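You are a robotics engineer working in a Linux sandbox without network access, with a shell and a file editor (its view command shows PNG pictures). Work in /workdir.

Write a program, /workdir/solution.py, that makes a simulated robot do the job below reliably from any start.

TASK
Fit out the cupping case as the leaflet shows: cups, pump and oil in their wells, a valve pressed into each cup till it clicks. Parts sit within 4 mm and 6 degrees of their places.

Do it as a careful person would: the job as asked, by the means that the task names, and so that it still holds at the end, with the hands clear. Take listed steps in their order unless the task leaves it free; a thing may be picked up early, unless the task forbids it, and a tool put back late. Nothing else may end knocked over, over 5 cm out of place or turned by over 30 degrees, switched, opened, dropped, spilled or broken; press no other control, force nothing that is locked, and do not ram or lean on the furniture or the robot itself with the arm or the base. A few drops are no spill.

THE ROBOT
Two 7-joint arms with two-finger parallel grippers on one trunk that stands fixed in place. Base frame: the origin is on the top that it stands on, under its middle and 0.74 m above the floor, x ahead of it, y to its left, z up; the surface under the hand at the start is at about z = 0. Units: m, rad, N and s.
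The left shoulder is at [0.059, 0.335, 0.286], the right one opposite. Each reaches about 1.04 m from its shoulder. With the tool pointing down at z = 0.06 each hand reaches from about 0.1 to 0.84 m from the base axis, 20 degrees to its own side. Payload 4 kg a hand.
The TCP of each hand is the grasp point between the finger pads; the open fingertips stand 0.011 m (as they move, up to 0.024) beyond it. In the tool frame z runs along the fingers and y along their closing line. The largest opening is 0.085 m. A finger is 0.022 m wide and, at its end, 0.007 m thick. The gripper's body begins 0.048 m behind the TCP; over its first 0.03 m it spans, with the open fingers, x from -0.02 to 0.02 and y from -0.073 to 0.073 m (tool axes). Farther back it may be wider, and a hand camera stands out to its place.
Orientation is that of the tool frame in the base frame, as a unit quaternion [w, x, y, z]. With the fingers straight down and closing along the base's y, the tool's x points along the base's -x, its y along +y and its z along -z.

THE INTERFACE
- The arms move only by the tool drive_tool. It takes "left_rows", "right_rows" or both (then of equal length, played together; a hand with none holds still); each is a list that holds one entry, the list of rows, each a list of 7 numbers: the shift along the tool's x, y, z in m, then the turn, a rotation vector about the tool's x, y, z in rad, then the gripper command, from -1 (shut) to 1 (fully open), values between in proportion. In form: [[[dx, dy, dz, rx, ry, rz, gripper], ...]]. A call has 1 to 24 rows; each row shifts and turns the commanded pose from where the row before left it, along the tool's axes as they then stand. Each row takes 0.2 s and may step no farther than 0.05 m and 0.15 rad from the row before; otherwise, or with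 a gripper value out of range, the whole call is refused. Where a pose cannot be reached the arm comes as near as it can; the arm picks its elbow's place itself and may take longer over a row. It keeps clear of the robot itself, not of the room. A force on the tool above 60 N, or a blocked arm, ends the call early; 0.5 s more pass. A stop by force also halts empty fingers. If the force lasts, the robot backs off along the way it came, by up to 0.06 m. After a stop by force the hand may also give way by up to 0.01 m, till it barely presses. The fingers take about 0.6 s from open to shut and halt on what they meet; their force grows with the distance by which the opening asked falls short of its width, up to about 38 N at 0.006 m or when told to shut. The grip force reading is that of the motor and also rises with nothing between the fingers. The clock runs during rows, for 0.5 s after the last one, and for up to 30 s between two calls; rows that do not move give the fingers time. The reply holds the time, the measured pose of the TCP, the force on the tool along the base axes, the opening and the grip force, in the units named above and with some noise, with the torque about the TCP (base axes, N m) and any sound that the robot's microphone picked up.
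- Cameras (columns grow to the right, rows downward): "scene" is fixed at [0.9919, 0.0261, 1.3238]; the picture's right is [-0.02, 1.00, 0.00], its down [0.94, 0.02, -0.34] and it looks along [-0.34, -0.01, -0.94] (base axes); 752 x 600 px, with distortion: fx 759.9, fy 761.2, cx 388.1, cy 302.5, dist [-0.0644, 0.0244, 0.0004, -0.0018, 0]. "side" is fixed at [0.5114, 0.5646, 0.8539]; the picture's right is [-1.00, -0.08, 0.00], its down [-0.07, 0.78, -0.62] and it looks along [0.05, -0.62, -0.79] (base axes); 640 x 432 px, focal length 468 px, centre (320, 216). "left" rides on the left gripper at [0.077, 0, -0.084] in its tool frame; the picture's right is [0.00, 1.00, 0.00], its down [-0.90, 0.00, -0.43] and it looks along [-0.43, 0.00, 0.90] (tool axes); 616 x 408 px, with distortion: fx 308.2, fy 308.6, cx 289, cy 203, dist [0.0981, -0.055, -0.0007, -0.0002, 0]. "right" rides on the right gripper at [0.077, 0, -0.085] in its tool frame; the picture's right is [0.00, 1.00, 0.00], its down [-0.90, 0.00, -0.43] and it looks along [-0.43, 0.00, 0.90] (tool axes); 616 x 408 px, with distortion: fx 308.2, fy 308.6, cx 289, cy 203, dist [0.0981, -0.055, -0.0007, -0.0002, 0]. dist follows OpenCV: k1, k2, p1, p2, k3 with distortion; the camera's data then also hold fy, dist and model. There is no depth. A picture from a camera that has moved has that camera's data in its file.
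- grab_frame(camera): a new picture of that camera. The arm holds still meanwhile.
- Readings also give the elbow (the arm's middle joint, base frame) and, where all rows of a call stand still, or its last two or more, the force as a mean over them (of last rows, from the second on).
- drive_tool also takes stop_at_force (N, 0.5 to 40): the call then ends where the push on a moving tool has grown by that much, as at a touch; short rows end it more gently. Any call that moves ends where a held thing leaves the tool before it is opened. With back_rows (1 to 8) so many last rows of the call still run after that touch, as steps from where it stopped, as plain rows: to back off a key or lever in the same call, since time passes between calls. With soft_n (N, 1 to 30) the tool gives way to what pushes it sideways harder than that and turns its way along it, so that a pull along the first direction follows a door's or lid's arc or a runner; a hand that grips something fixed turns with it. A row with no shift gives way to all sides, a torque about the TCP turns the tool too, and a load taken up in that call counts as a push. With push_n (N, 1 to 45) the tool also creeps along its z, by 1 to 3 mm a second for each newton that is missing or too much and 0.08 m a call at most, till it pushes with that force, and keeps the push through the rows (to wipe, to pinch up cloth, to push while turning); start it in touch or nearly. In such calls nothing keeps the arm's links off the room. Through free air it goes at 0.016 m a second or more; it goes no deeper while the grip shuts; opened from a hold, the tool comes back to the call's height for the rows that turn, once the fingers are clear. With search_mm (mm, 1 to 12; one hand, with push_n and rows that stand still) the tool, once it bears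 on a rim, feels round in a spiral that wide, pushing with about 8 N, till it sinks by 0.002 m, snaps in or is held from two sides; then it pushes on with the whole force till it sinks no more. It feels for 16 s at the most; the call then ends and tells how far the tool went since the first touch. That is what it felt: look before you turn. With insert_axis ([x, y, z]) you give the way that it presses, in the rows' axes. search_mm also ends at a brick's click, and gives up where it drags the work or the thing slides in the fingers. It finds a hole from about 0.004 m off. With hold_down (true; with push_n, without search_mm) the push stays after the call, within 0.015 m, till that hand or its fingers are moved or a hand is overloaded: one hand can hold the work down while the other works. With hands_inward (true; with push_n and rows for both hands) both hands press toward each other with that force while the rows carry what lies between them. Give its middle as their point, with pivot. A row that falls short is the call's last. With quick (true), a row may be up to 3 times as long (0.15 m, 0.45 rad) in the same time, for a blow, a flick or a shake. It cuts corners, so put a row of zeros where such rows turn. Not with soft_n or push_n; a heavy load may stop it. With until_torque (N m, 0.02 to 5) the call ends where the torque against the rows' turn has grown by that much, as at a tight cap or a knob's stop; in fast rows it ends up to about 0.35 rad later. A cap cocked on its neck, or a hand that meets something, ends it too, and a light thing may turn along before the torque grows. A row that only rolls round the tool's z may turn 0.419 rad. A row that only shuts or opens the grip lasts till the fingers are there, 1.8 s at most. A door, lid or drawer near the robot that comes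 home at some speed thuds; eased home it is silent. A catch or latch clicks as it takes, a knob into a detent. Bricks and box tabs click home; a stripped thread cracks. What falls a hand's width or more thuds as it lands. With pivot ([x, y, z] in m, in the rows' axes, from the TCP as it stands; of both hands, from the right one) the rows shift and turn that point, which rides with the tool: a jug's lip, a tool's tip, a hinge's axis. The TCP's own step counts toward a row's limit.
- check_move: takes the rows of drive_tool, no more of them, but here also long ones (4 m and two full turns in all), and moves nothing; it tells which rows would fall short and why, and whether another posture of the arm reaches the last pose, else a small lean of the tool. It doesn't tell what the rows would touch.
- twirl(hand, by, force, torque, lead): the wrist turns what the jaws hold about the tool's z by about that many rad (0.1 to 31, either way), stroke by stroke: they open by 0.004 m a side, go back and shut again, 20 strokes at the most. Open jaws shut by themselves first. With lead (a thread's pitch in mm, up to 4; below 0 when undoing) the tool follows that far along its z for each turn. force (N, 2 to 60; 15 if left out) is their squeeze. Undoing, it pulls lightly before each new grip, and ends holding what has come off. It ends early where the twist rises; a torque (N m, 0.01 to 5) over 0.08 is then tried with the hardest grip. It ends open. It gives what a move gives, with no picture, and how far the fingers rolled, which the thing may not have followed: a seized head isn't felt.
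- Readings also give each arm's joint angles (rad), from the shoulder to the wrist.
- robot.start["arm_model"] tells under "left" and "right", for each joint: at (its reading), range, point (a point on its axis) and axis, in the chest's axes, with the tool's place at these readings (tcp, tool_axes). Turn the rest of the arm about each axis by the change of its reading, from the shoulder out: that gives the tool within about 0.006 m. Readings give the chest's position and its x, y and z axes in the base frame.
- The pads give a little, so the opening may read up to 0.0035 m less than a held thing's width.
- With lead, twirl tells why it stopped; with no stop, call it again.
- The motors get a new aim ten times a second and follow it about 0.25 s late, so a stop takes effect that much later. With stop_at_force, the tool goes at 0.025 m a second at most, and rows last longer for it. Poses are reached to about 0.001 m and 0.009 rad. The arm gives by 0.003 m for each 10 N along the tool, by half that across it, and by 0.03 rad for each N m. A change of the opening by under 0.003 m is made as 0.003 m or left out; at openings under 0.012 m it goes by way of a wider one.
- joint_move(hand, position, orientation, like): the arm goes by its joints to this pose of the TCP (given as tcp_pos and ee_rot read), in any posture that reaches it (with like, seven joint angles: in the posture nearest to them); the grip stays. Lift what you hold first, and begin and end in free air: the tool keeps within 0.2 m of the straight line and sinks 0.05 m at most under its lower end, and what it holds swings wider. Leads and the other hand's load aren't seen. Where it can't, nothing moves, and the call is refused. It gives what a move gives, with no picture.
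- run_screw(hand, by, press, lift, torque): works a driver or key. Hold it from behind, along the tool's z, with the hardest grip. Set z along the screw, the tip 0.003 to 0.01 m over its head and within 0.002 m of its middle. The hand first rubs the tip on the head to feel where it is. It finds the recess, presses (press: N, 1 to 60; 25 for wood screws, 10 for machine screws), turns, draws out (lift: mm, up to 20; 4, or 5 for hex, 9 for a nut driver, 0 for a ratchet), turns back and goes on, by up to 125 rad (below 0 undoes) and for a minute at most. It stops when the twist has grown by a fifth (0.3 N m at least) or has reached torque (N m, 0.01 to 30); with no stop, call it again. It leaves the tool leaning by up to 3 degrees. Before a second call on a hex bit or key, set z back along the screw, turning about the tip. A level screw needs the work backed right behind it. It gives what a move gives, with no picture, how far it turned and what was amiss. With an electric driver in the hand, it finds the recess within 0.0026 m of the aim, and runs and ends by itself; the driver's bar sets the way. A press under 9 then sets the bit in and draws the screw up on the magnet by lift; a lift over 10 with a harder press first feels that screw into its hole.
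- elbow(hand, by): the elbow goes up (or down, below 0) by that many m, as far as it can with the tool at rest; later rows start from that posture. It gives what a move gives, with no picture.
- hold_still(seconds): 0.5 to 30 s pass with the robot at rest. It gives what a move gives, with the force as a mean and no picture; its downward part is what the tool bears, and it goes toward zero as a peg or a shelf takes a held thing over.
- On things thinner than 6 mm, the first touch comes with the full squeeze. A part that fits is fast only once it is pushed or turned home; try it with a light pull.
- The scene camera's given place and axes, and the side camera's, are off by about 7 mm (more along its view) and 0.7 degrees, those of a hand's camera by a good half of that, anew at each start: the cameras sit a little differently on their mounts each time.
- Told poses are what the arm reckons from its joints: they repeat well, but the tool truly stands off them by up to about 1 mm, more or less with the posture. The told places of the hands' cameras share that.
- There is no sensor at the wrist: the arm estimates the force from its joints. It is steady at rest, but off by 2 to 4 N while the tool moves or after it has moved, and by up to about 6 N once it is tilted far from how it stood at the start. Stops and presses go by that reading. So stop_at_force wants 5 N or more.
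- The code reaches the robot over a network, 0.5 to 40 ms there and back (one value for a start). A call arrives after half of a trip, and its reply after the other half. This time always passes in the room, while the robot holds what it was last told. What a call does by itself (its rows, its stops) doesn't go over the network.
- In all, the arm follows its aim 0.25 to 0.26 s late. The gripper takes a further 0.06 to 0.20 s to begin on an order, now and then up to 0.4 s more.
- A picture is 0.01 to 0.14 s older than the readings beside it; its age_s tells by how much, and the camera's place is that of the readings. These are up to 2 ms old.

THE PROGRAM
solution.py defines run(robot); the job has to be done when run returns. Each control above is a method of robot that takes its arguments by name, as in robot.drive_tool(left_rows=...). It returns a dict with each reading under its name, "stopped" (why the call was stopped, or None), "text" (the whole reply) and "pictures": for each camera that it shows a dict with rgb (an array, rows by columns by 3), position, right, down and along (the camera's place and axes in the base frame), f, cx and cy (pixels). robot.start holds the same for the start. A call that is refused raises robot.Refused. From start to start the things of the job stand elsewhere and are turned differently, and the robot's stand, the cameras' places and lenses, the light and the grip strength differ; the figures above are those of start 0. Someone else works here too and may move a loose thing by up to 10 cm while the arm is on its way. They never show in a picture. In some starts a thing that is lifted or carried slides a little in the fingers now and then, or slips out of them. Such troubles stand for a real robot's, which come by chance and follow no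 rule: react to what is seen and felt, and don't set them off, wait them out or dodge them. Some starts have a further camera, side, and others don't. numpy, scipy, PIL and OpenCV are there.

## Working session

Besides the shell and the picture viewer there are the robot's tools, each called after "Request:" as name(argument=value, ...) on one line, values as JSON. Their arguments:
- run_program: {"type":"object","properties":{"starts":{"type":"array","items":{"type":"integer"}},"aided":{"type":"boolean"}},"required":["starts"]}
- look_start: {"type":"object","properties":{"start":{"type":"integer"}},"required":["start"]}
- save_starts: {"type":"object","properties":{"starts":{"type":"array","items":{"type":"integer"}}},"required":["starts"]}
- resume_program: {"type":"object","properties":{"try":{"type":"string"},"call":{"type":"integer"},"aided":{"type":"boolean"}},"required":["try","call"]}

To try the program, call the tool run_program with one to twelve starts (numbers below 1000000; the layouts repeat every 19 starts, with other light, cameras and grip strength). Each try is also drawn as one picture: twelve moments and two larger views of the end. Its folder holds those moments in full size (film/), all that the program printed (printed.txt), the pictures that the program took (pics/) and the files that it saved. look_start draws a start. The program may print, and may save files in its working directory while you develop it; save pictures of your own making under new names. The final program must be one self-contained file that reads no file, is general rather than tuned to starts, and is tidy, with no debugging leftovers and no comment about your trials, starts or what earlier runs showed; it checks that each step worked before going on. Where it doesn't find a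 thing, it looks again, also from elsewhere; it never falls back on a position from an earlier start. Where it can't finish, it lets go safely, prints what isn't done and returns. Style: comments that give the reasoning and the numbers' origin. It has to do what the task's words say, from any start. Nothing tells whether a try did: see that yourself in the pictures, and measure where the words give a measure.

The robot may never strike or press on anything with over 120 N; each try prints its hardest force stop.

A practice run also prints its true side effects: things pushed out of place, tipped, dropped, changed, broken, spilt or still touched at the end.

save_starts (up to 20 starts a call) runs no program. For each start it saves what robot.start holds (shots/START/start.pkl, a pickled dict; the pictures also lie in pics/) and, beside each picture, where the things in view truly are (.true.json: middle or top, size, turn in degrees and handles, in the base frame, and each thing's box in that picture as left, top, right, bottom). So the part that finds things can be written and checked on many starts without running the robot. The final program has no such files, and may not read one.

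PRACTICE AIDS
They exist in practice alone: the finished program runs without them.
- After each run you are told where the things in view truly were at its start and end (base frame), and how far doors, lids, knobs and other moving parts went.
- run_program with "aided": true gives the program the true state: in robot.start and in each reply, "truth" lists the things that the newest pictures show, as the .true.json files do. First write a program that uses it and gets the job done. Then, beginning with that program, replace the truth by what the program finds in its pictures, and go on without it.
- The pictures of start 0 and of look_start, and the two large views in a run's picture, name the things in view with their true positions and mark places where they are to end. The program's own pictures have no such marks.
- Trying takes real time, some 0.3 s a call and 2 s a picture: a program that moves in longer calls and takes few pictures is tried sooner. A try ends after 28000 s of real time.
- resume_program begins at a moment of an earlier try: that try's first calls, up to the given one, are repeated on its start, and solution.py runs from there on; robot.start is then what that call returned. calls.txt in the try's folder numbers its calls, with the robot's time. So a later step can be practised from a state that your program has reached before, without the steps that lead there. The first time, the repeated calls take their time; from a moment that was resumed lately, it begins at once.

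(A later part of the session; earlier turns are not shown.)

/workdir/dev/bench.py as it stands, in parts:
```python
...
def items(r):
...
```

Request:
run_program(starts=[155,159,160,161,162,163,164,165,166,167,168,169])

```text
start 155: the program ran to its end; ended at 70 s after 46 calls; force stops 0; side effects: none; picture: runs/035_start155/film.png
truly, at the start (base frame, m): cupping case middle [0.524, 0.043, 0.011], turned -7.0 degrees; large vacuum cup middle [0.429, -0.202, 0.033], turned 95.0 degrees; large vacuum cup middle [0.596, -0.267, 0.033], turned 95.0 degrees; medium vacuum cup middle [0.436, -0.282, 0.033], turned 95.0 degrees; medium vacuum cup middle [0.509, -0.195, 0.033], turned 95.0 degrees; small vacuum cup middle [0.516, -0.275, 0.033], turned 95.0 degrees; small vacuum cup middle [0.588, -0.188, 0.033], turned 95.0 degrees; hand pump middle [0.458, 0.375, 0.017], turned -180.0 degrees; cup valve middle [0.615, 0.254, 0.018], turned 90.0 degrees; cup valve middle [0.57, 0.254, 0.018], turned 90.0 degrees; cup valve middle [0.615, 0.304, 0.018], turned 90.0 degrees; cup valve middle [0.57, 0.304, 0.018], turned 90.0 degrees; cup valve middle [0.615, 0.354, 0.018], turned 90.0 degrees; cup valve middle [0.57, 0.354, 0.018], turned 90.0 degrees; leaflet middle [0.448, 0.091, 0.16], turned 55.0 degrees; cup tray middle [0.512, -0.235, 0.006], turned 95.0 degrees
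truly, at the end (base frame, m): cupping case middle [0.524, 0.043, 0.011], turned -7.0 degrees; large vacuum cup middle [0.429, -0.202, 0.033], turned 95.0 degrees; large vacuum cup middle [0.596, -0.267, 0.033], turned 95.0 degrees; medium vacuum cup middle [0.436, -0.282, 0.033], turned 95.0 degrees; medium vacuum cup middle [0.509, -0.195, 0.033], turned 95.0 degrees; small vacuum cup middle [0.516, -0.275, 0.033], turned 95.0 degrees; small vacuum cup middle [0.588, -0.188, 0.033], turned 95.0 degrees; hand pump middle [0.458, 0.375, 0.017], turned -180.0 degrees; cup valve middle [0.615, 0.254, 0.018], turned 90.0 degrees; cup valve middle [0.57, 0.254, 0.018], turned 90.0 degrees; cup valve middle [0.615, 0.304, 0.018], turned 90.0 degrees; cup valve middle [0.57, 0.304, 0.018], turned 90.0 degrees; cup valve middle [0.615, 0.354, 0.018], turned 90.0 degrees; cup valve middle [0.57, 0.354, 0.018], turned 90.0 degrees
Stopped: the case is not to be seen.
Not in place: large cup, large cup, medium cup, medium cup, small cup, small cup, valve, valve, valve, valve, valve, valve, oil, pump

start 159: the program ran to its end; ended at 463 s after 429 calls; force stops 0; side effects: none; picture: runs/035_start159/film.png
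truly, at the start (base frame, m): cupping case middle [0.398, -0.018, 0.011], turned 129.0 degrees; large vacuum cup middle [0.556, -0.261, 0.033], turned 42.0 degrees; large vacuum cup middle [0.706, -0.201, 0.033], turned 137.0 degrees; medium vacuum cup middle [0.597, -0.318, 0.033], turned 137.0 degrees; medium vacuum cup middle [0.593, -0.205, 0.033], turned 137.0 degrees; small vacuum cup middle [0.652, -0.26, 0.033], turned 137.0 degrees; small vacuum cup middle [0.647, -0.147, 0.033], turned 137.0 degrees; hand pump middle [0.146, 0.162, 0.017], turned -138.0 degrees; glide oil bottle middle [0.16, 0.101, 0.042], turned -49.0 degrees; cup valve middle [0.315, 0.202, 0.018], turned 132.0 degrees; cup valve middle [0.281, 0.172, 0.018], turned 132.0 degrees; cup valve middle [0.281, 0.239, 0.018], turned 132.0 degrees; cup valve middle [0.248, 0.209, 0.018], turned 132.0 degrees; cup valve middle [0.247, 0.276, 0.018], turned 132.0 degrees; cup valve middle [0.214, 0.246, 0.018], turned 132.0 degrees; leaflet middle [0.268, -0.232, 0.133], turned 135.0 degrees
truly, at the end (base frame, m): cupping case middle [0.398, -0.018, 0.011], turned 129.0 degrees; large vacuum cup middle [0.404, -0.133, 0.038], turned 41.0 degrees; large vacuum cup middle [0.463, -0.086, 0.038], turned 145.0 degrees; medium vacuum cup middle [0.414, -0.027, 0.038], turned 142.0 degrees; medium vacuum cup middle [0.356, -0.073, 0.038], turned 142.0 degrees; small vacuum cup middle [0.311, -0.015, 0.038], turned -179.0 degrees; small vacuum cup middle [0.37, 0.03, 0.038], turned 169.0 degrees; hand pump middle [0.471, 0.009, 0.022], turned 129.0 degrees; glide oil bottle middle [0.305, 0.05, 0.047], turned -122.0 degrees; cup valve middle [0.414, -0.027, 0.073], turned 132.0 degrees; cup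 valve middle [0.356, -0.073, 0.073], turned 130.0 degrees; cup valve middle [0.311, -0.015, 0.073], turned 137.0 degrees; cup valve middle [0.463, -0.086, 0.073], turned 127.0 degrees; cup valve middle [0.37, 0.03, 0.073], turned 133.0 degrees; cup valve middle [0.404, -0.133, 0.073], turned 134.0 degrees
Retrying: the oil has slid in the fingers.
The case is fitted out.

start 160: the program ran to its end; ended at 448 s after 407 calls; force stops 0; side effects: none; picture: runs/035_start160/film.png
truly, at the start (base frame, m): cupping case middle [0.479, 0.023, 0.011], turned 16.0 degrees; large vacuum cup middle [0.407, -0.238, 0.033], turned 82.0 degrees; large vacuum cup middle [0.555, -0.339, 0.033], turned 82.0 degrees; medium vacuum cup middle [0.396, -0.318, 0.033], turned 82.0 degrees; medium vacuum cup middle [0.486, -0.249, 0.033], turned 82.0 degrees; small vacuum cup middle [0.476, -0.328, 0.033], turned 82.0 degrees; small vacuum cup middle [0.566, -0.26, 0.033], turned 82.0 degrees; hand pump middle [0.418, 0.318, 0.017], turned -178.0 degrees; glide oil bottle middle [0.363, 0.232, 0.042], turned 164.0 degrees; cup valve middle [0.573, 0.24, 0.018], turned 92.0 degrees; cup valve middle [0.528, 0.238, 0.018], turned 92.0 degrees; cup valve middle [0.571, 0.29, 0.018], turned 92.0 degrees; cup valve middle [0.526, 0.288, 0.018], turned 92.0 degrees; cup valve middle [0.569, 0.34, 0.018], turned 92.0 degrees; cup valve middle [0.524, 0.338, 0.018], turned 92.0 degrees; valve tray middle [0.471, 0.286, 0.007], turned 92.0 degrees
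truly, at the end (base frame, m): cupping case middle [0.479, 0.023, 0.011], turned 16.0 degrees; large vacuum cup middle [0.391, -0.01, 0.038], turned 100.0 degrees; large vacuum cup middle [0.372, 0.062, 0.038], turned 124.0 degrees; medium vacuum cup middle [0.465, 0.011, 0.038], turned 109.0 degrees; medium vacuum cup middle [0.447, 0.082, 0.038], turned 118.0 degrees; small vacuum cup middle [0.515, 0.101, 0.038], turned 125.0 degrees; small vacuum cup middle [0.536, 0.031, 0.038], turned 112.0 degrees; hand pump middle [0.475, -0.056, 0.022], turned 16.0 degrees; glide oil bottle middle [0.579, 0.08, 0.047], turned 168.0 degrees; cup valve middle [0.515, 0.101, 0.073], turned 87.0 degrees; cup valve middle [0.536, 0.031, 0.073], turned 94.0 degrees; cup valve middle [0.447, 0.082, 0.073], turned 87.0 degrees; cup valve middle [0.465, 0.011, 0.073], turned 94.0 degrees; cup valve middle [0.372, 0.061, 0.073], turned 96.0 degrees; cup valve middle [0.391, -0.01, 0.073], turned 91.0 degrees
The case is fitted out.

start 161: the program ran to its end; ended at 426 s after 404 calls; force stops 0; side effects: none; picture: runs/035_start161/film.png
truly, at the start (base frame, m): cupping case middle [0.39, 0.086, 0.011], turned 138.0 degrees; large vacuum cup middle [0.51, -0.131, 0.033], turned 127.0 degrees; large vacuum cup middle [0.686, -0.099, 0.033], turned 127.0 degrees; medium vacuum cup middle [0.558, -0.195, 0.033], turned 127.0 degrees; medium vacuum cup middle [0.574, -0.083, 0.033], turned 127.0 degrees; small vacuum cup middle [0.622, -0.147, 0.033], turned 127.0 degrees; small vacuum cup middle [0.638, -0.035, 0.033], turned 127.0 degrees; hand pump middle [0.121, 0.229, 0.017], turned -135.0 degrees; glide oil bottle middle [0.204, 0.181,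 0.042], turned 163.0 degrees; cup valve middle [0.287, 0.277, 0.018], turned 135.0 degrees; cup valve middle [0.256, 0.245, 0.018], turned 135.0 degrees; cup valve middle [0.252, 0.312, 0.018], turned 135.0 degrees; cup valve middle [0.22, 0.281, 0.018], turned 135.0 degrees; cup valve middle [0.217, 0.348, 0.018], turned 135.0 degrees; cup valve middle [0.185, 0.316, 0.018], turned 135.0 degrees; leaflet middle [0.243, -0.203, 0.133], turned 149.0 degrees
truly, at the end (base frame, m): cupping case middle [0.39, 0.086, 0.011], turned 138.0 degrees; large vacuum cup middle [0.417, -0.026, 0.038], turned 132.0 degrees; large vacuum cup middle [0.466, 0.03, 0.038], turned 148.0 degrees; medium vacuum cup middle [0.406, 0.08, 0.038], turned 138.0 degrees; medium vacuum cup middle [0.358, 0.025, 0.038], turned 129.0 degrees; small vacuum cup middle [0.304, 0.073, 0.038], turned 168.0 degrees; small vacuum cup middle [0.354, 0.129, 0.038], turned 157.0 degrees; hand pump middle [0.457, 0.124, 0.022], turned 138.0 degrees; glide oil bottle middle [0.287, 0.139, 0.047], turned 130.0 degrees; cup valve middle [0.358, 0.025, 0.073], turned 138.0 degrees; cup valve middle [0.417, -0.026, 0.073], turned 139.0 degrees; cup valve middle [0.304, 0.073, 0.073], turned 132.0 degrees; cup valve middle [0.466, 0.03, 0.073], turned 136.0 degrees; cup valve middle [0.353, 0.129, 0.073], turned 139.0 degrees; cup valve middle [0.406, 0.08, 0.073], turned 152.0 degrees
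The case is fitted out.

start 162: the program ran to its end; ended at 446 s after 411 calls; force stops 0; side effects: none; picture: runs/035_start162/film.png
truly, at the start (base frame, m): cupping case middle [0.486, -0.12, 0.011], turned 168.0 degrees; large vacuum cup middle [0.406, -0.36, 0.033], turned 87.0 degrees; large vacuum cup middle [0.562, -0.447, 0.033], turned 87.0 degrees; medium vacuum cup middle [0.402, -0.44, 0.033], turned 87.0 degrees; medium vacuum cup middle [0.486, -0.364, 0.033], turned 87.0 degrees; small vacuum cup middle [0.482, -0.444, 0.033], turned 87.0 degrees; small vacuum cup middle [0.566, -0.368, 0.033], turned 87.0 degrees; hand pump middle [0.421, 0.202, 0.017], turned 171.0 degrees; glide oil bottle middle [0.399, 0.161, 0.042], turned 96.0 degrees; cup valve middle [0.558, 0.095, 0.018], turned 81.0 degrees; cup valve middle [0.513, 0.102, 0.018], turned 81.0 degrees; cup valve middle [0.566, 0.144, 0.018], turned 81.0 degrees; cup valve middle [0.521, 0.152, 0.018], turned 81.0 degrees; cup valve middle [0.574, 0.193, 0.018], turned 81.0 degrees; cup valve middle [0.53, 0.201, 0.018], turned 81.0 degrees; valve tray middle [0.467, 0.161, 0.007], turned 81.0 degrees
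truly, at the end (base frame, m): cupping case middle [0.486, -0.12, 0.011], turned 168.0 degrees; large vacuum cup middle [0.579, -0.131, 0.038], turned 79.0 degrees; large vacuum cup middle [0.565, -0.205, 0.038], turned 93.0 degrees; medium vacuum cup middle [0.503, -0.114, 0.038], turned 96.0 degrees; medium vacuum cup middle [0.489, -0.188, 0.038], turned 99.0 degrees; small vacuum cup middle [0.433, -0.1, 0.038], turned 123.0 degrees; small vacuum cup middle [0.417, -0.172, 0.038], turned 115.0 degrees; hand pump middle [0.525, -0.053, 0.022], turned 168.0 degrees; glide oil bottle middle [0.37, -0.125, 0.047], turned 170.0 degrees; cup valve middle [0.579, -0.131, 0.073], turned 84.0 degrees; cup valve middle [0.565, -0.205, 0.073], turned 86.0 degrees; cup valve middle [0.433, -0.1, 0.073], turned 86.0 degrees; cup valve middle [0.489, -0.188, 0.073], turned 76.0 degrees; cup valve middle [0.417, -0.172, 0.073], turned 76.0 degrees; cup valve middle [0.503, -0.114, 0.073], turned 86.0 degrees; cup tray middle [0.484, -0.404, 0.006], turned 87.0 degrees
The case is fitted out.

start 163: the program ran to its end; ended at 455 s after 410 calls; force stops 0; side effects: none; picture: runs/035_start163/film.png
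truly, at the start (base frame, m): cupping case middle [0.509, -0.037, 0.011], turned 37.0 degrees; large vacuum cup middle [0.61, -0.233, 0.033], turned 131.0 degrees; large vacuum cup middle [0.783, -0.188, 0.033], turned 131.0 degrees; medium vacuum cup middle [0.662, -0.293, 0.033], turned 131.0 degrees; medium vacuum cup middle [0.67, -0.18, 0.033], turned 131.0 degrees; small vacuum cup middle [0.722, -0.241, 0.033], turned 131.0 degrees; small vacuum cup middle [0.73, -0.128, 0.033], turned 131.0 degrees; hand pump middle [0.225, 0.132, 0.017], turned -123.0 degrees; glide oil bottle middle [0.284, 0.11, 0.042], turned 129.0 degrees; cup valve middle [0.378, 0.213, 0.018], turned 147.0 degrees; cup valve middle [0.354, 0.175, 0.018], turned 147.0 degrees; cup valve middle [0.336, 0.24, 0.018], turned 147.0 degrees; cup valve middle [0.312, 0.203, 0.018], turned 147.0 degrees; cup valve middle [0.294, 0.268, 0.018], turned 147.0 degrees; cup valve middle [0.27, 0.23, 0.018], turned 147.0 degrees; leaflet middle [0.258, -0.216, 0.133], turned 136.0 degrees
truly, at the end (base frame, m): cupping case middle [0.509, -0.037, 0.011], turned 37.0 degrees; large vacuum cup middle [0.394, -0.042, 0.038], turned 128.0 degrees; large vacuum cup middle [0.44, -0.1, 0.038], turned 117.0 degrees; medium vacuum cup middle [0.457, 0.006, 0.038], turned 134.0 degrees; medium vacuum cup middle [0.501, -0.053, 0.038], turned 137.0 degrees; small vacuum cup middle [0.558, -0.008, 0.038], turned 179.0 degrees; small vacuum cup middle [0.513, 0.049, 0.038], turned 131.0 degrees; hand pump middle [0.535, -0.111, 0.022], turned 37.0 degrees; glide oil bottle middle [0.582, 0.054, 0.047], turned 160.0 degrees; cup valve middle [0.513, 0.049, 0.073], turned 150.0 degrees; cup valve middle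 [0.501, -0.053, 0.073], turned 142.0 degrees; cup valve middle [0.457, 0.006, 0.073], turned 147.0 degrees; cup valve middle [0.44, -0.1, 0.073], turned 148.0 degrees; cup valve middle [0.558, -0.008, 0.073], turned 146.0 degrees; cup valve middle [0.394, -0.042, 0.073], turned 141.0 degrees
The case is fitted out.

start 164: the program ran to its end; ended at 455 s after 425 calls; force stops 0; side effects: none; picture: runs/035_start164/film.png
truly, at the start (base frame, m): cupping case middle [0.376, -0.01, 0.011], turned 45.0 degrees; large vacuum cup middle [0.489, -0.173, 0.033], turned 131.0 degrees; large vacuum cup middle [0.661, -0.128, 0.033], turned 131.0 degrees; medium vacuum cup middle [0.541, -0.233, 0.033], turned 131.0 degrees; medium vacuum cup middle [0.549, -0.12, 0.033], turned 131.0 degrees; small vacuum cup middle [0.601, -0.18, 0.033], turned 131.0 degrees; small vacuum cup middle [0.609, -0.067, 0.033], turned 131.0 degrees; hand pump middle [0.106, 0.2, 0.017], turned -133.0 degrees; glide oil bottle middle [0.182, 0.074, 0.038], turned 20.0 degrees; cup valve middle [0.27, 0.255, 0.018], turned 137.0 degrees; cup valve middle [0.24, 0.222, 0.018], turned 137.0 degrees; cup valve middle [0.234, 0.289, 0.018], turned 137.0 degrees; cup valve middle [0.203, 0.256, 0.018], turned 137.0 degrees; cup valve middle [0.197, 0.323, 0.018], turned 137.0 degrees; cup valve middle [0.166, 0.29, 0.018], turned 137.0 degrees; leaflet middle [0.217, -0.228, 0.133], turned 133.0 degrees
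truly, at the end (base frame, m): cupping case middle [0.376, -0.01, 0.011], turned 45.0 degrees; large vacuum cup middle [0.262, -0.029, 0.038], turned 133.0 degrees; large vacuum cup middle [0.316, -0.082, 0.038], turned 134.0 degrees; medium vacuum cup middle [0.371, -0.027, 0.038], turned 141.0 degrees; medium vacuum cup middle [0.318, 0.025, 0.038], turned 139.0 degrees; small vacuum cup middle [0.37, 0.076, 0.038], turned -180.0 degrees; small vacuum cup middle [0.423, 0.024, 0.038], turned 173.0 degrees; hand pump middle [0.41, -0.081, 0.022], turned 45.0 degrees; glide oil bottle middle [0.435, 0.089, 0.047], turned 41.0 degrees; cup valve middle [0.371, -0.027, 0.073], turned 134.0 degrees; cup valve middle [0.262, -0.029, 0.073], turned 133.0 degrees; cup valve middle [0.318, 0.025, 0.073], turned 138.0 degrees; cup valve middle [0.316, -0.082, 0.073], turned 140.0 degrees; cup valve middle [0.423, 0.024, 0.073], turned 138.0 degrees; cup valve middle [0.37, 0.076, 0.073], turned 165.0 degrees
The case is fitted out.

start 165: the program ran to its end; ended at 447 s after 407 calls; force stops 0; side effects: none; picture: runs/035_start165/film.png
truly, at the start (base frame, m): cupping case middle [0.484, -0.015, 0.011], turned 74.0 degrees; large vacuum cup middle [0.602, -0.259, 0.033], turned -90.0 degrees; large vacuum cup middle [0.788, -0.19, 0.033], turned 138.0 degrees; medium vacuum cup middle [0.681, -0.309, 0.033], turned 138.0 degrees; medium vacuum cup middle [0.675, -0.196, 0.033], turned 138.0 degrees; small vacuum cup middle [0.734, -0.25, 0.033], turned 138.0 degrees; small vacuum cup middle [0.728, -0.137, 0.033], turned 138.0 degrees; hand pump middle [0.207, 0.158, 0.017], turned -136.0 degrees; glide oil bottle middle [0.207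, 0.073, 0.042], turned -2.0 degrees; cup valve middle [0.375, 0.203, 0.018], turned 134.0 degrees; cup valve middle [0.342, 0.172, 0.018], turned 134.0 degrees; cup valve middle [0.34, 0.239, 0.018], turned 134.0 degrees; cup valve middle [0.308, 0.208, 0.018], turned 134.0 degrees; cup valve middle [0.306, 0.275, 0.018], turned 134.0 degrees; cup valve middle [0.273, 0.244, 0.018], turned 134.0 degrees; valve tray middle [0.268, 0.17, 0.007], turned 134.0 degrees
truly, at the end (base frame, m): cupping case middle [0.484, -0.015, 0.011], turned 74.0 degrees; large vacuum cup middle [0.396, -0.087, 0.038], turned -62.0 degrees; large vacuum cup middle [0.465, -0.109, 0.038], turned 122.0 degrees; medium vacuum cup middle [0.416, -0.012, 0.038], turned 178.0 degrees; medium vacuum cup middle [0.486, -0.032, 0.038], turned 172.0 degrees; small vacuum cup middle [0.507, 0.037, 0.038], turned 159.0 degrees; small vacuum cup middle [0.436, 0.058, 0.038], turned 145.0 degrees; hand pump middle [0.549, -0.06, 0.022], turned 74.0 degrees; glide oil bottle middle [0.487, 0.102, 0.047], turned 52.0 degrees; cup valve middle [0.486, -0.032, 0.073], turned 132.0 degrees; cup valve middle [0.396, -0.087, 0.073], turned 131.0 degrees; cup valve middle [0.465, -0.109, 0.073], turned 133.0 degrees; cup valve middle [0.416, -0.012, 0.073], turned 133.0 degrees; cup valve middle [0.507, 0.037, 0.073], turned 128.0 degrees; cup valve middle [0.436, 0.058, 0.073], turned 134.0 degrees
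The case is fitted out.

start 166: the program ran to its end; ended at 450 s after 407 calls; force stops 0; side effects: none; picture: runs/035_start166/film.png
truly, at the start (base frame, m): cupping case middle [0.437, 0.002, 0.011], turned 96.0 degrees; large vacuum cup middle [0.359, -0.236, 0.033], turned 86.0 degrees; large vacuum cup middle [0.513, -0.327, 0.033], turned 86.0 degrees; medium vacuum cup middle [0.353, -0.316, 0.033], turned 86.0 degrees; medium vacuum cup middle [0.439, -0.242, 0.033], turned 86.0 degrees; small vacuum cup middle [0.433, -0.322, 0.033], turned 86.0 degrees; small vacuum cup middle [0.518, -0.247, 0.033], turned 86.0 degrees; hand pump middle [0.421, 0.318, 0.017], turned -174.0 degrees; glide oil bottle middle [0.375, 0.209, 0.042], turned 38.0 degrees; cup valve middle [0.58, 0.249, 0.018], turned 96.0 degrees; cup valve middle [0.535, 0.245, 0.018], turned 96.0 degrees; cup valve middle [0.575, 0.299, 0.018], turned 96.0 degrees; cup valve middle [0.531, 0.295, 0.018], turned 96.0 degrees; cup valve middle [0.571, 0.349, 0.018], turned 96.0 degrees; cup valve middle [0.526, 0.344, 0.018], turned 96.0 degrees; cup tray middle [0.436, -0.282, 0.006], turned 86.0 degrees
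truly, at the end (base frame, m): cupping case middle [0.437, 0.002, 0.011], turned 96.0 degrees; large vacuum cup middle [0.381, -0.098, 0.038], turned 105.0 degrees; large vacuum cup middle [0.456, -0.091, 0.038], turned 106.0 degrees; medium vacuum cup middle [0.447, -0.013, 0.038], turned 100.0 degrees; medium vacuum cup middle [0.373, -0.02, 0.038], turned 106.0 degrees; small vacuum cup middle [0.366, 0.051, 0.038], turned 113.0 degrees; small vacuum cup middle [0.44, 0.059, 0.038], turned 110.0 degrees; hand pump middle [0.513, -0.016, 0.022], turned 96.0 degrees; glide oil bottle middle [0.398, 0.111, 0.047], turned 37.0 degrees; cup valve middle [0.44, 0.059, 0.073], turned 92.0 degrees; cup valve middle [0.447, -0.013, 0.073], turned 99.0 degrees; cup valve middle [0.366, 0.051, 0.073], turned 91.0 degrees; cup valve middle [0.456, -0.091, 0.073], turned 99.0 degrees; cup valve middle [0.373, -0.02, 0.073], turned 91.0 degrees; cup valve middle [0.381, -0.098, 0.073], turned 97.0 degrees
The case is fitted out.

start 167: the program ran to its end; ended at 431 s after 404 calls; force stops 0; side effects: none; picture: runs/035_start167/film.png
truly, at the start (base frame, m): cupping case middle [0.472, -0.025, 0.011], turned -146.0 degrees; large vacuum cup middle [0.631, -0.251, 0.033], turned 138.0 degrees; large vacuum cup middle [0.798, -0.186, 0.033], turned 138.0 degrees; medium vacuum cup middle [0.691, -0.305, 0.033], turned 138.0 degrees; medium vacuum cup middle [0.685, -0.192, 0.033], turned 138.0 degrees; small vacuum cup middle [0.744, -0.245, 0.033], turned 138.0 degrees; small vacuum cup middle [0.739, -0.132, 0.033], turned 138.0 degrees; hand pump middle [0.209, 0.157, 0.017], turned -146.0 degrees; glide oil bottle middle [0.242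, 0.076, 0.042], turned 134.0 degrees; cup valve middle [0.382, 0.171, 0.018], turned 124.0 degrees; cup valve middle [0.345, 0.147, 0.018], turned 124.0 degrees; cup valve middle [0.355, 0.213, 0.018], turned 124.0 degrees; cup valve middle [0.317, 0.188, 0.018], turned 124.0 degrees; cup valve middle [0.327, 0.255, 0.018], turned 124.0 degrees; cup valve middle [0.289, 0.23, 0.018], turned 124.0 degrees; leaflet middle [0.266, -0.229, 0.133], turned 135.0 degrees
truly, at the end (base frame, m): cupping case middle [0.472, -0.025, 0.011], turned -146.0 degrees; large vacuum cup middle [0.587, -0.026, 0.038], turned 138.0 degrees; large vacuum cup middle [0.546, 0.034, 0.038], turned 129.0 degrees; medium vacuum cup middle [0.522, -0.071, 0.038], turned 141.0 degrees; medium vacuum cup middle [0.481, -0.009, 0.038], turned 139.0 degrees; small vacuum cup middle [0.463, -0.112, 0.038], turned 136.0 degrees; small vacuum cup middle [0.42, -0.05, 0.038], turned 127.0 degrees; hand pump middle [0.452, 0.052, 0.022], turned -146.0 degrees; glide oil bottle middle [0.395, -0.112, 0.047], turned 158.0 degrees; cup valve middle [0.42, -0.05, 0.073], turned 127.0 degrees; cup valve middle [0.522, -0.071, 0.073], turned 128.0 degrees; cup valve middle [0.481, -0.009, 0.073], turned 129.0 degrees; cup valve middle [0.587, -0.026, 0.073], turned 125.0 degrees; cup valve middle [0.463, -0.112, 0.073], turned 121.0 degrees; cup valve middle [0.546, 0.034, 0.073], turned 127.0 degrees
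The case is fitted out.

start 168: the program ran to its end; ended at 443 s after 402 calls; force stops 0; side effects: none; picture: runs/035_start168/film.png
truly, at the start (base frame, m): cupping case middle [0.446, -0.052, 0.011], turned 134.0 degrees; large vacuum cup middle [0.59, -0.214, 0.033], turned 133.0 degrees; large vacuum cup middle [0.762, -0.163, 0.033], turned 133.0 degrees; medium vacuum cup middle [0.645, -0.272, 0.033], turned 133.0 degrees; medium vacuum cup middle [0.649, -0.159, 0.033], turned 133.0 degrees; small vacuum cup middle [0.703, -0.218, 0.033], turned 133.0 degrees; small vacuum cup middle [0.707, -0.105, 0.033], turned 133.0 degrees; hand pump middle [0.207, 0.157, 0.017], turned -128.0 degrees; glide oil bottle middle [0.232, 0.086, 0.042], turned -134.0 degrees; cup valve middle [0.366, 0.226, 0.018], turned 142.0 degrees; cup valve middle [0.339, 0.191, 0.018], turned 142.0 degrees; cup valve middle [0.326, 0.257, 0.018], turned 142.0 degrees; cup valve middle [0.299, 0.221, 0.018], turned 142.0 degrees; cup valve middle [0.287, 0.287, 0.018], turned 142.0 degrees; cup valve middle [0.259, 0.252, 0.018], turned 142.0 degrees; leaflet middle [0.254, -0.205, 0.133], turned 136.0 degrees
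truly, at the end (base frame, m): cupping case middle [0.446, -0.052, 0.011], turned 134.0 degrees; large vacuum cup middle [0.464, -0.165, 0.038], turned 133.0 degrees; large vacuum cup middle [0.518, -0.115, 0.038], turned 134.0 degrees; medium vacuum cup middle [0.409, -0.109, 0.038], turned 137.0 degrees; medium vacuum cup middle [0.463, -0.058, 0.038], turned 151.0 degrees; small vacuum cup middle [0.359, -0.057, 0.038], turned 165.0 degrees; small vacuum cup middle [0.413, -0.006, 0.038], turned 133.0 degrees; hand pump middle [0.516, -0.019, 0.022], turned 135.0 degrees; glide oil bottle middle [0.348, 0.009, 0.047], turned -164.0 degrees; cup valve middle [0.463, -0.058, 0.073], turned 137.0 degrees; cup valve middle [0.518, -0.115, 0.073], turned 139.0 degrees; cup valve middle [0.409, -0.109, 0.073], turned 143.0 degrees; cup valve middle [0.464, -0.165, 0.073], turned 144.0 degrees; cup valve middle [0.413, -0.006, 0.073], turned 137.0 degrees; cup valve middle [0.359, -0.057, 0.073], turned 147.0 degrees
The case is fitted out.

start 169: the program ran to its end; ended at 453 s after 409 calls; force stops 0; side effects: none; picture: runs/035_start169/film.png
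truly, at the start (base frame, m): cupping case middle [0.483, -0.006, 0.011], turned 15.0 degrees; large vacuum cup middle [0.535, -0.33, 0.029], turned 42.0 degrees; large vacuum cup middle [0.743, -0.198, 0.033], turned 135.0 degrees; medium vacuum cup middle [0.629, -0.311, 0.033], turned 135.0 degrees; medium vacuum cup middle [0.629, -0.198, 0.033], turned 135.0 degrees; small vacuum cup middle [0.686, -0.255, 0.033], turned 135.0 degrees; small vacuum cup middle [0.686, -0.141, 0.033], turned 135.0 degrees; hand pump middle [0.208, 0.15, 0.017], turned -135.0 degrees; glide oil bottle middle [0.241, 0.098, 0.042], turned -52.0 degrees; cup valve middle [0.375, 0.198, 0.018], turned 135.0 degrees; cup valve middle [0.343, 0.166, 0.018], turned 135.0 degrees; cup valve middle [0.339, 0.233, 0.018], turned 135.0 degrees; cup valve middle [0.308, 0.202, 0.018], turned 135.0 degrees; cup valve middle [0.304, 0.269, 0.018], turned 135.0 degrees; cup valve middle [0.272, 0.237, 0.018], turned 135.0 degrees; leaflet middle [0.253, -0.213, 0.133], turned 137.0 degrees
truly, at the end (base frame, m): cupping case middle [0.483, -0.006, 0.011], turned 15.0 degrees; large vacuum cup middle [0.376, 0.034, 0.038], turned 90.0 degrees; large vacuum cup middle [0.395, -0.038, 0.038], turned -172.0 degrees; medium vacuum cup middle [0.469, -0.019, 0.038], turned 114.0 degrees; medium vacuum cup middle [0.451, 0.053, 0.038], turned 132.0 degrees; small vacuum cup middle [0.519, 0.071, 0.038], turned 170.0 degrees; small vacuum cup middle [0.54, 0.0, 0.038], turned 153.0 degrees; hand pump middle [0.477, -0.086, 0.022], turned 15.0 degrees; glide oil bottle middle [0.584, 0.05, 0.047], turned -49.0 degrees; cup valve middle [0.519, 0.071, 0.073], turned 140.0 degrees; cup valve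 middle [0.469, -0.019, 0.073], turned 134.0 degrees; cup valve middle [0.451, 0.053, 0.073], turned 139.0 degrees; cup valve middle [0.395, -0.038, 0.073], turned 134.0 degrees; cup valve middle [0.54, 0.0, 0.073], turned 136.0 degrees; cup valve middle [0.376, 0.034, 0.073], turned 138.0 degrees
The case is fitted out.
```

```bash
cd /workdir
cat > solution.py <<'E'
import numpy as np
WELLS = {"large": [(-.094, .066), (-.094, -.008)], "medium": [(-.016, .066), (-.016, -.008)], "small": [(.056, .066), (.056, -.008)], "oil": [(.112, .029)], "pump": [(-.025, -.074)]}
WELLS["cup valve"] = WELLS["large"] + WELLS["medium"] + WELLS["small"]
Z = {"large": .038, "medium": .038, "small": .038, "oil": .0465, "pump": .022, "cup valve": .073}
def run(robot):
    T = robot.grab_frame(camera="scene")["truth"]
    case = [t for t in T if "case" in t["name"]][0]; a = np.radians(case["yaw"])
    R = np.array([[np.cos(a), -np.sin(a)], [np.sin(a), np.cos(a)]]); out = {}
    for t in T:
        for k, wells in WELLS.items():
            if k in t["name"]:
                xy = (np.array(t["centre"][:2]) - case["centre"][:2]) @ R
                off = min(np.linalg.norm([*(xy - w), t["centre"][2] - Z[k]]) for w in wells)
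                turn = abs((t["yaw"] - case["yaw"] + 180) % 360 - 180) if k == "pump" else t["tilt"]
                out.setdefault(k, []).append("%.1fmm/%ddeg" % (off * 1e3, turn))
    print("MEASURED", sum(map(len, out.values())), out)
E
for s in 159 160 161 162 163 164 165 166 167 168 169; do echo $s $(tail -1 runs/035_start$s/calls.txt); done
```

```text
159 429 462.9 s drive_tool
160 407 447.8 s drive_tool
161 404 426.2 s drive_tool
162 411 446.4 s drive_tool
163 410 455.3 s drive_tool
164 425 454.8 s drive_tool
165 407 446.6 s drive_tool
166 407 449.6 s drive_tool
167 404 431.2 s drive_tool
168 402 442.9 s drive_tool
169 409 453.5 s drive_tool
```

View /workdir/runs/035_start159/film.png

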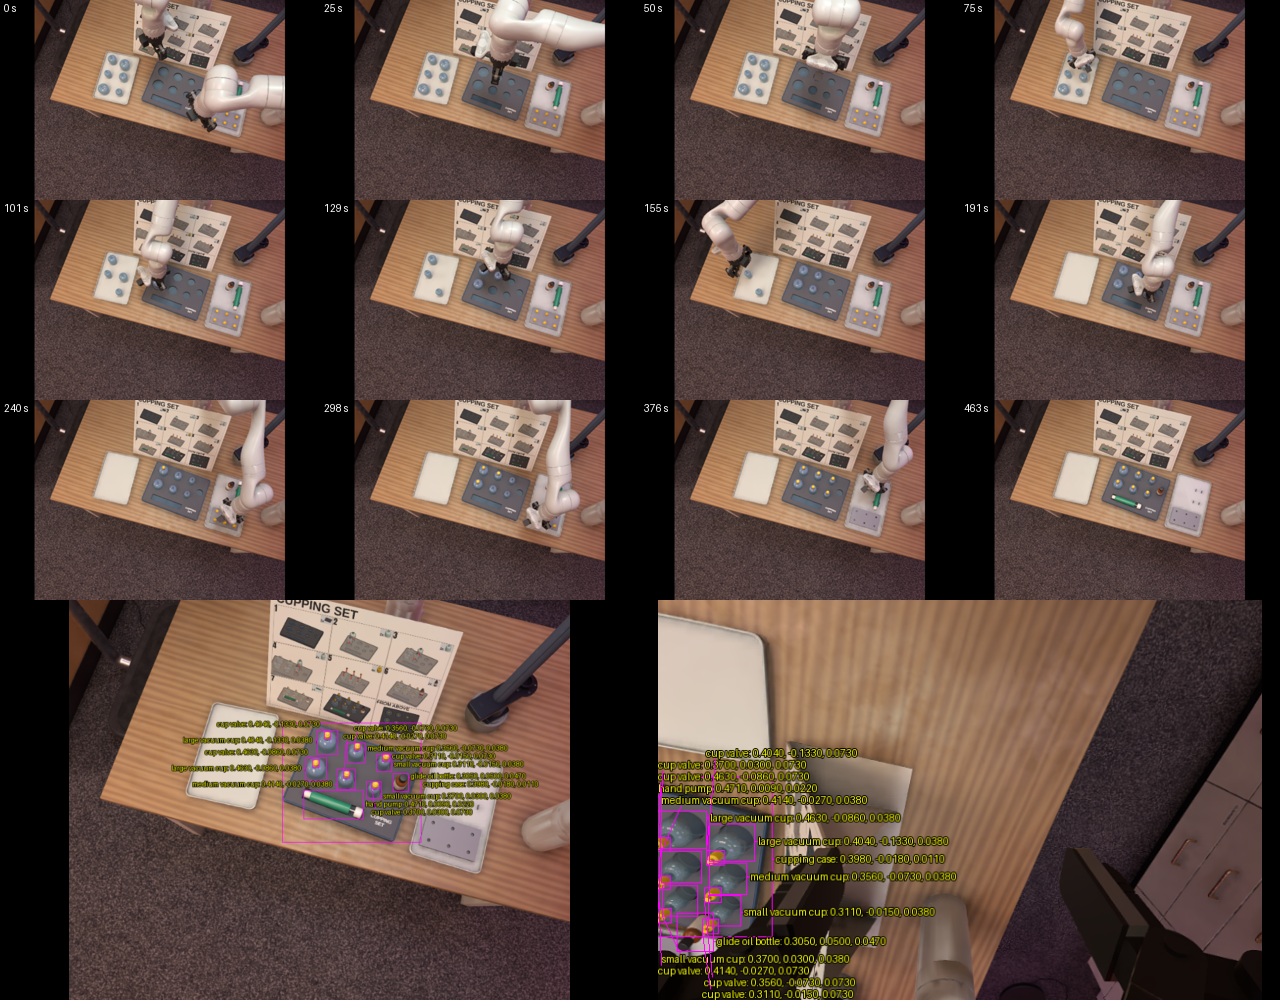

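View /workdir/runs/035_start155/film.png

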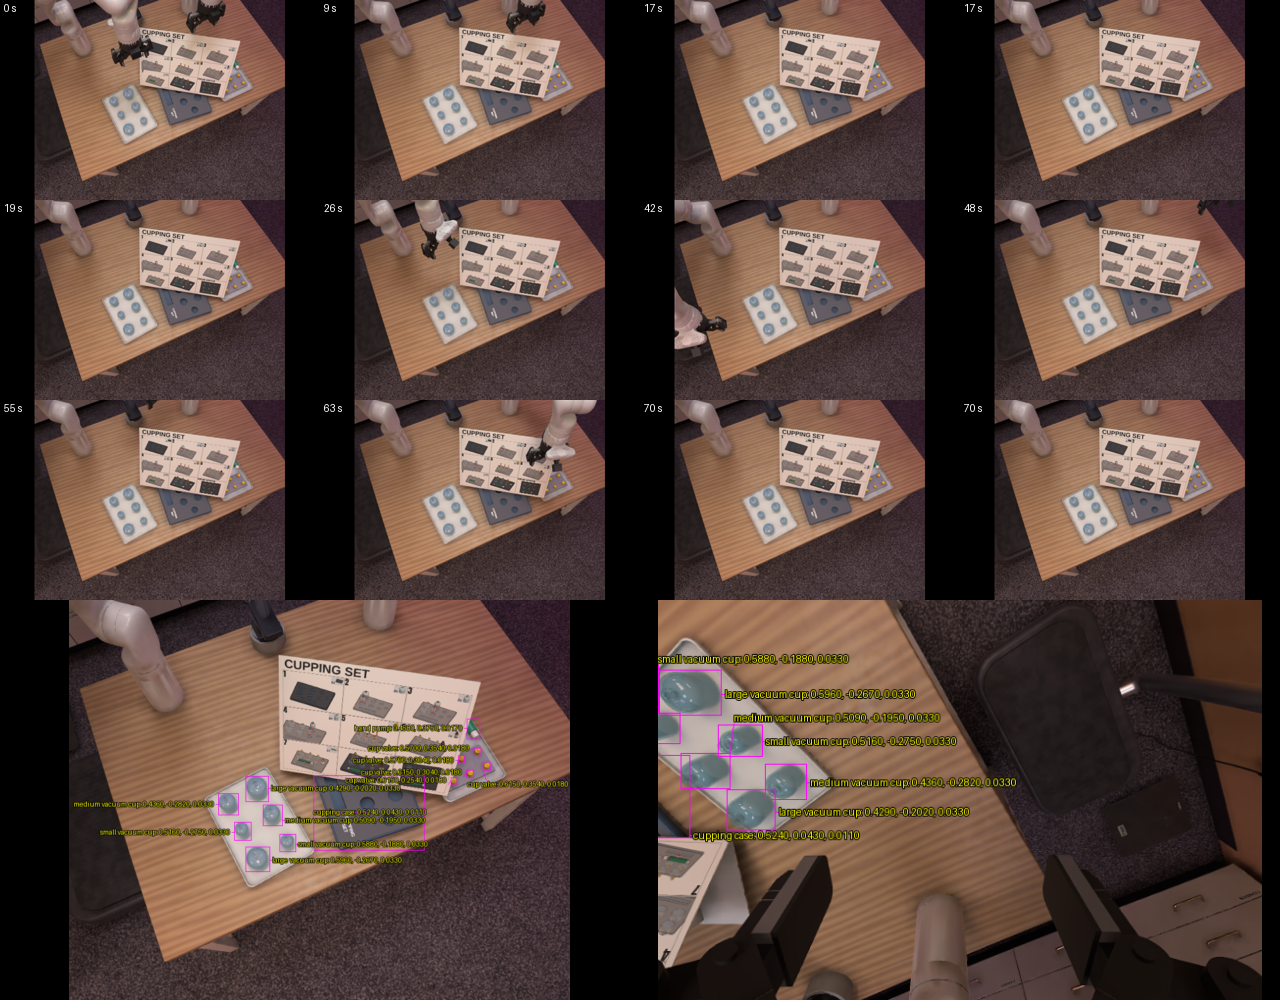

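Request:
resume_program(try="035_start159", call=429, aided=true)

```text
start 159: the program ran to its end; ended at 463 s after 1 calls; force stops 0; side effects: none; picture: runs/036_start159/film.png
truly, at the start (base frame, m): cupping case middle [0.398, -0.018, 0.011], turned 129.0 degrees; large vacuum cup middle [0.556, -0.261, 0.033], turned 42.0 degrees; large vacuum cup middle [0.706, -0.201, 0.033], turned 137.0 degrees; medium vacuum cup middle [0.597, -0.318, 0.033], turned 137.0 degrees; medium vacuum cup middle [0.593, -0.205, 0.033], turned 137.0 degrees; small vacuum cup middle [0.652, -0.26, 0.033], turned 137.0 degrees; small vacuum cup middle [0.647, -0.147, 0.033], turned 137.0 degrees; hand pump middle [0.146, 0.162, 0.017], turned -138.0 degrees; glide oil bottle middle [0.16, 0.101, 0.042], turned -49.0 degrees; cup valve middle [0.315, 0.202, 0.018], turned 132.0 degrees; cup valve middle [0.281, 0.172, 0.018], turned 132.0 degrees; cup valve middle [0.281, 0.239, 0.018], turned 132.0 degrees; cup valve middle [0.248, 0.209, 0.018], turned 132.0 degrees; cup valve middle [0.247, 0.276, 0.018], turned 132.0 degrees; cup valve middle [0.214, 0.246, 0.018], turned 132.0 degrees; leaflet middle [0.268, -0.232, 0.133], turned 135.0 degrees
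truly, at the end (base frame, m): cupping case middle [0.398, -0.018, 0.011], turned 129.0 degrees; large vacuum cup middle [0.404, -0.133, 0.038], turned 41.0 degrees; large vacuum cup middle [0.463, -0.086, 0.038], turned 145.0 degrees; medium vacuum cup middle [0.414, -0.027, 0.038], turned 142.0 degrees; medium vacuum cup middle [0.356, -0.073, 0.038], turned 142.0 degrees; small vacuum cup middle [0.311, -0.015, 0.038], turned -179.0 degrees; small vacuum cup middle [0.37, 0.03, 0.038], turned 169.0 degrees; hand pump middle [0.471, 0.009, 0.022], turned 129.0 degrees; glide oil bottle middle [0.305, 0.05, 0.047], turned -122.0 degrees; cup valve middle [0.414, -0.027, 0.073], turned 132.0 degrees; cup valve middle [0.356, -0.073, 0.073], turned 130.0 degrees; cup valve middle [0.311, -0.015, 0.073], turned 137.0 degrees; cup valve middle [0.463, -0.086, 0.073], turned 127.0 degrees; cup valve middle [0.37, 0.03, 0.073], turned 133.0 degrees; cup valve middle [0.404, -0.133, 0.073], turned 134.0 degrees
MEASURED 14 {'large': ['1.9mm/0deg', '0.4mm/0deg'], 'medium': ['1.6mm/0deg', '1.3mm/0deg'], 'small': ['1.1mm/0deg', '1.2mm/0deg'], 'pump': ['0.3mm/0deg'], 'oil': ['0.9mm/0deg'], 'cup valve': ['1.6mm/0deg', '1.3mm/0deg', '1.1mm/0deg', '0.4mm/0deg', '1.2mm/0deg', '1.9mm/0deg']}
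```

Request:
resume_program(try="035_start160", call=407, aided=true)

```text
start 160: the program ran to its end; ended at 448 s after 1 calls; force stops 0; side effects: none; picture: runs/037_start160/film.png
truly, at the start (base frame, m): cupping case middle [0.479, 0.023, 0.011], turned 16.0 degrees; large vacuum cup middle [0.407, -0.238, 0.033], turned 82.0 degrees; large vacuum cup middle [0.555, -0.339, 0.033], turned 82.0 degrees; medium vacuum cup middle [0.396, -0.318, 0.033], turned 82.0 degrees; medium vacuum cup middle [0.486, -0.249, 0.033], turned 82.0 degrees; small vacuum cup middle [0.476, -0.328, 0.033], turned 82.0 degrees; small vacuum cup middle [0.566, -0.26, 0.033], turned 82.0 degrees; hand pump middle [0.418, 0.318, 0.017], turned -178.0 degrees; glide oil bottle middle [0.363, 0.232, 0.042], turned 164.0 degrees; cup valve middle [0.573, 0.24, 0.018], turned 92.0 degrees; cup valve middle [0.528, 0.238, 0.018], turned 92.0 degrees; cup valve middle [0.571, 0.29, 0.018], turned 92.0 degrees; cup valve middle [0.526, 0.288, 0.018], turned 92.0 degrees; cup valve middle [0.569, 0.34, 0.018], turned 92.0 degrees; cup valve middle [0.524, 0.338, 0.018], turned 92.0 degrees; valve tray middle [0.471, 0.286, 0.007], turned 92.0 degrees
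truly, at the end (base frame, m): cupping case middle [0.479, 0.023, 0.011], turned 16.0 degrees; large vacuum cup middle [0.391, -0.01, 0.038], turned 100.0 degrees; large vacuum cup middle [0.372, 0.062, 0.038], turned 124.0 degrees; medium vacuum cup middle [0.465, 0.011, 0.038], turned 109.0 degrees; medium vacuum cup middle [0.447, 0.082, 0.038], turned 118.0 degrees; small vacuum cup middle [0.515, 0.101, 0.038], turned 125.0 degrees; small vacuum cup middle [0.536, 0.031, 0.038], turned 112.0 degrees; hand pump middle [0.475, -0.056, 0.022], turned 16.0 degrees; glide oil bottle middle [0.579, 0.08, 0.047], turned 168.0 degrees; cup valve middle [0.515, 0.101, 0.073], turned 87.0 degrees; cup valve middle [0.536, 0.031, 0.073], turned 94.0 degrees; cup valve middle [0.447, 0.082, 0.073], turned 87.0 degrees; cup valve middle [0.465, 0.011, 0.073], turned 94.0 degrees; cup valve middle [0.372, 0.061, 0.073], turned 96.0 degrees; cup valve middle [0.391, -0.01, 0.073], turned 91.0 degrees
MEASURED 14 {'large': ['0.6mm/0deg', '2.1mm/0deg'], 'medium': ['0.8mm/0deg', '1.6mm/0deg'], 'small': ['1.0mm/0deg', '1.0mm/0deg'], 'pump': ['1.0mm/0deg'], 'oil': ['1.8mm/0deg'], 'cup valve': ['1.0mm/0deg', '1.0mm/0deg', '1.6mm/0deg', '0.8mm/0deg', '1.6mm/0deg', '0.6mm/0deg']}
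```

Request:
resume_program(try="035_start161", call=404, aided=true)

```text
start 161: the program ran to its end; ended at 426 s after 1 calls; force stops 0; side effects: none; picture: runs/038_start161/film.png
truly, at the start (base frame, m): cupping case middle [0.39, 0.086, 0.011], turned 138.0 degrees; large vacuum cup middle [0.51, -0.131, 0.033], turned 127.0 degrees; large vacuum cup middle [0.686, -0.099, 0.033], turned 127.0 degrees; medium vacuum cup middle [0.558, -0.195, 0.033], turned 127.0 degrees; medium vacuum cup middle [0.574, -0.083, 0.033], turned 127.0 degrees; small vacuum cup middle [0.622, -0.147, 0.033], turned 127.0 degrees; small vacuum cup middle [0.638, -0.035, 0.033], turned 127.0 degrees; hand pump middle [0.121, 0.229, 0.017], turned -135.0 degrees; glide oil bottle middle [0.204, 0.181, 0.042], turned 163.0 degrees; cup valve middle [0.287, 0.277, 0.018], turned 135.0 degrees; cup valve middle [0.256, 0.245, 0.018], turned 135.0 degrees; cup valve middle [0.252, 0.312, 0.018], turned 135.0 degrees; cup valve middle [0.22, 0.281, 0.018], turned 135.0 degrees; cup valve middle [0.217, 0.348, 0.018], turned 135.0 degrees; cup valve middle [0.185, 0.316, 0.018], turned 135.0 degrees; leaflet middle [0.243, -0.203, 0.133], turned 149.0 degrees
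truly, at the end (base frame, m): cupping case middle [0.39, 0.086, 0.011], turned 138.0 degrees; large vacuum cup middle [0.417, -0.026, 0.038], turned 132.0 degrees; large vacuum cup middle [0.466, 0.03, 0.038], turned 148.0 degrees; medium vacuum cup middle [0.406, 0.08, 0.038], turned 138.0 degrees; medium vacuum cup middle [0.358, 0.025, 0.038], turned 129.0 degrees; small vacuum cup middle [0.304, 0.073, 0.038], turned 168.0 degrees; small vacuum cup middle [0.354, 0.129, 0.038], turned 157.0 degrees; hand pump middle [0.457, 0.124, 0.022], turned 138.0 degrees; glide oil bottle middle [0.287, 0.139, 0.047], turned 130.0 degrees; cup valve middle [0.358, 0.025, 0.073], turned 138.0 degrees; cup valve middle [0.417, -0.026, 0.073], turned 139.0 degrees; cup valve middle [0.304, 0.073, 0.073], turned 132.0 degrees; cup valve middle [0.466, 0.03, 0.073], turned 136.0 degrees; cup valve middle [0.353, 0.129, 0.073], turned 139.0 degrees; cup valve middle [0.406, 0.08, 0.073], turned 152.0 degrees
MEASURED 14 {'large': ['1.3mm/0deg', '1.2mm/0deg'], 'medium': ['1.8mm/0deg', '1.3mm/0deg'], 'small': ['1.4mm/0deg', '0.5mm/0deg'], 'pump': ['1.1mm/0deg'], 'oil': ['0.7mm/0deg'], 'cup valve': ['1.3mm/0deg', '1.3mm/0deg', '1.4mm/0deg', '1.2mm/0deg', '0.8mm/0deg', '1.8mm/0deg']}
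```

Request:
resume_program(try="035_start162", call=411, aided=true)

```text
start 162: the program ran to its end; ended at 446 s after 1 calls; force stops 0; side effects: none; picture: runs/039_start162/film.png
truly, at the start (base frame, m): cupping case middle [0.486, -0.12, 0.011], turned 168.0 degrees; large vacuum cup middle [0.406, -0.36, 0.033], turned 87.0 degrees; large vacuum cup middle [0.562, -0.447, 0.033], turned 87.0 degrees; medium vacuum cup middle [0.402, -0.44, 0.033], turned 87.0 degrees; medium vacuum cup middle [0.486, -0.364, 0.033], turned 87.0 degrees; small vacuum cup middle [0.482, -0.444, 0.033], turned 87.0 degrees; small vacuum cup middle [0.566, -0.368, 0.033], turned 87.0 degrees; hand pump middle [0.421, 0.202, 0.017], turned 171.0 degrees; glide oil bottle middle [0.399, 0.161, 0.042], turned 96.0 degrees; cup valve middle [0.558, 0.095, 0.018], turned 81.0 degrees; cup valve middle [0.513, 0.102, 0.018], turned 81.0 degrees; cup valve middle [0.566, 0.144, 0.018], turned 81.0 degrees; cup valve middle [0.521, 0.152, 0.018], turned 81.0 degrees; cup valve middle [0.574, 0.193, 0.018], turned 81.0 degrees; cup valve middle [0.53, 0.201, 0.018], turned 81.0 degrees; valve tray middle [0.467, 0.161, 0.007], turned 81.0 degrees
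truly, at the end (base frame, m): cupping case middle [0.486, -0.12, 0.011], turned 168.0 degrees; large vacuum cup middle [0.579, -0.131, 0.038], turned 79.0 degrees; large vacuum cup middle [0.565, -0.205, 0.038], turned 93.0 degrees; medium vacuum cup middle [0.503, -0.114, 0.038], turned 96.0 degrees; medium vacuum cup middle [0.489, -0.188, 0.038], turned 99.0 degrees; small vacuum cup middle [0.433, -0.1, 0.038], turned 123.0 degrees; small vacuum cup middle [0.417, -0.172, 0.038], turned 115.0 degrees; hand pump middle [0.525, -0.053, 0.022], turned 168.0 degrees; glide oil bottle middle [0.37, -0.125, 0.047], turned 170.0 degrees; cup valve middle [0.579, -0.131, 0.073], turned 84.0 degrees; cup valve middle [0.565, -0.205, 0.073], turned 86.0 degrees; cup valve middle [0.433, -0.1, 0.073], turned 86.0 degrees; cup valve middle [0.489, -0.188, 0.073], turned 76.0 degrees; cup valve middle [0.417, -0.172, 0.073], turned 76.0 degrees; cup valve middle [0.503, -0.114, 0.073], turned 86.0 degrees; cup tray middle [0.484, -0.404, 0.006], turned 87.0 degrees
MEASURED 14 {'large': ['0.9mm/0deg', '1.2mm/0deg'], 'medium': ['1.5mm/0deg', '1.1mm/0deg'], 'small': ['0.5mm/0deg', '1.0mm/0deg'], 'pump': ['0.9mm/0deg'], 'oil': ['0.7mm/0deg'], 'cup valve': ['0.9mm/0deg', '1.2mm/0deg', '0.5mm/0deg', '1.1mm/0deg', '1.0mm/0deg', '1.5mm/0deg']}
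```

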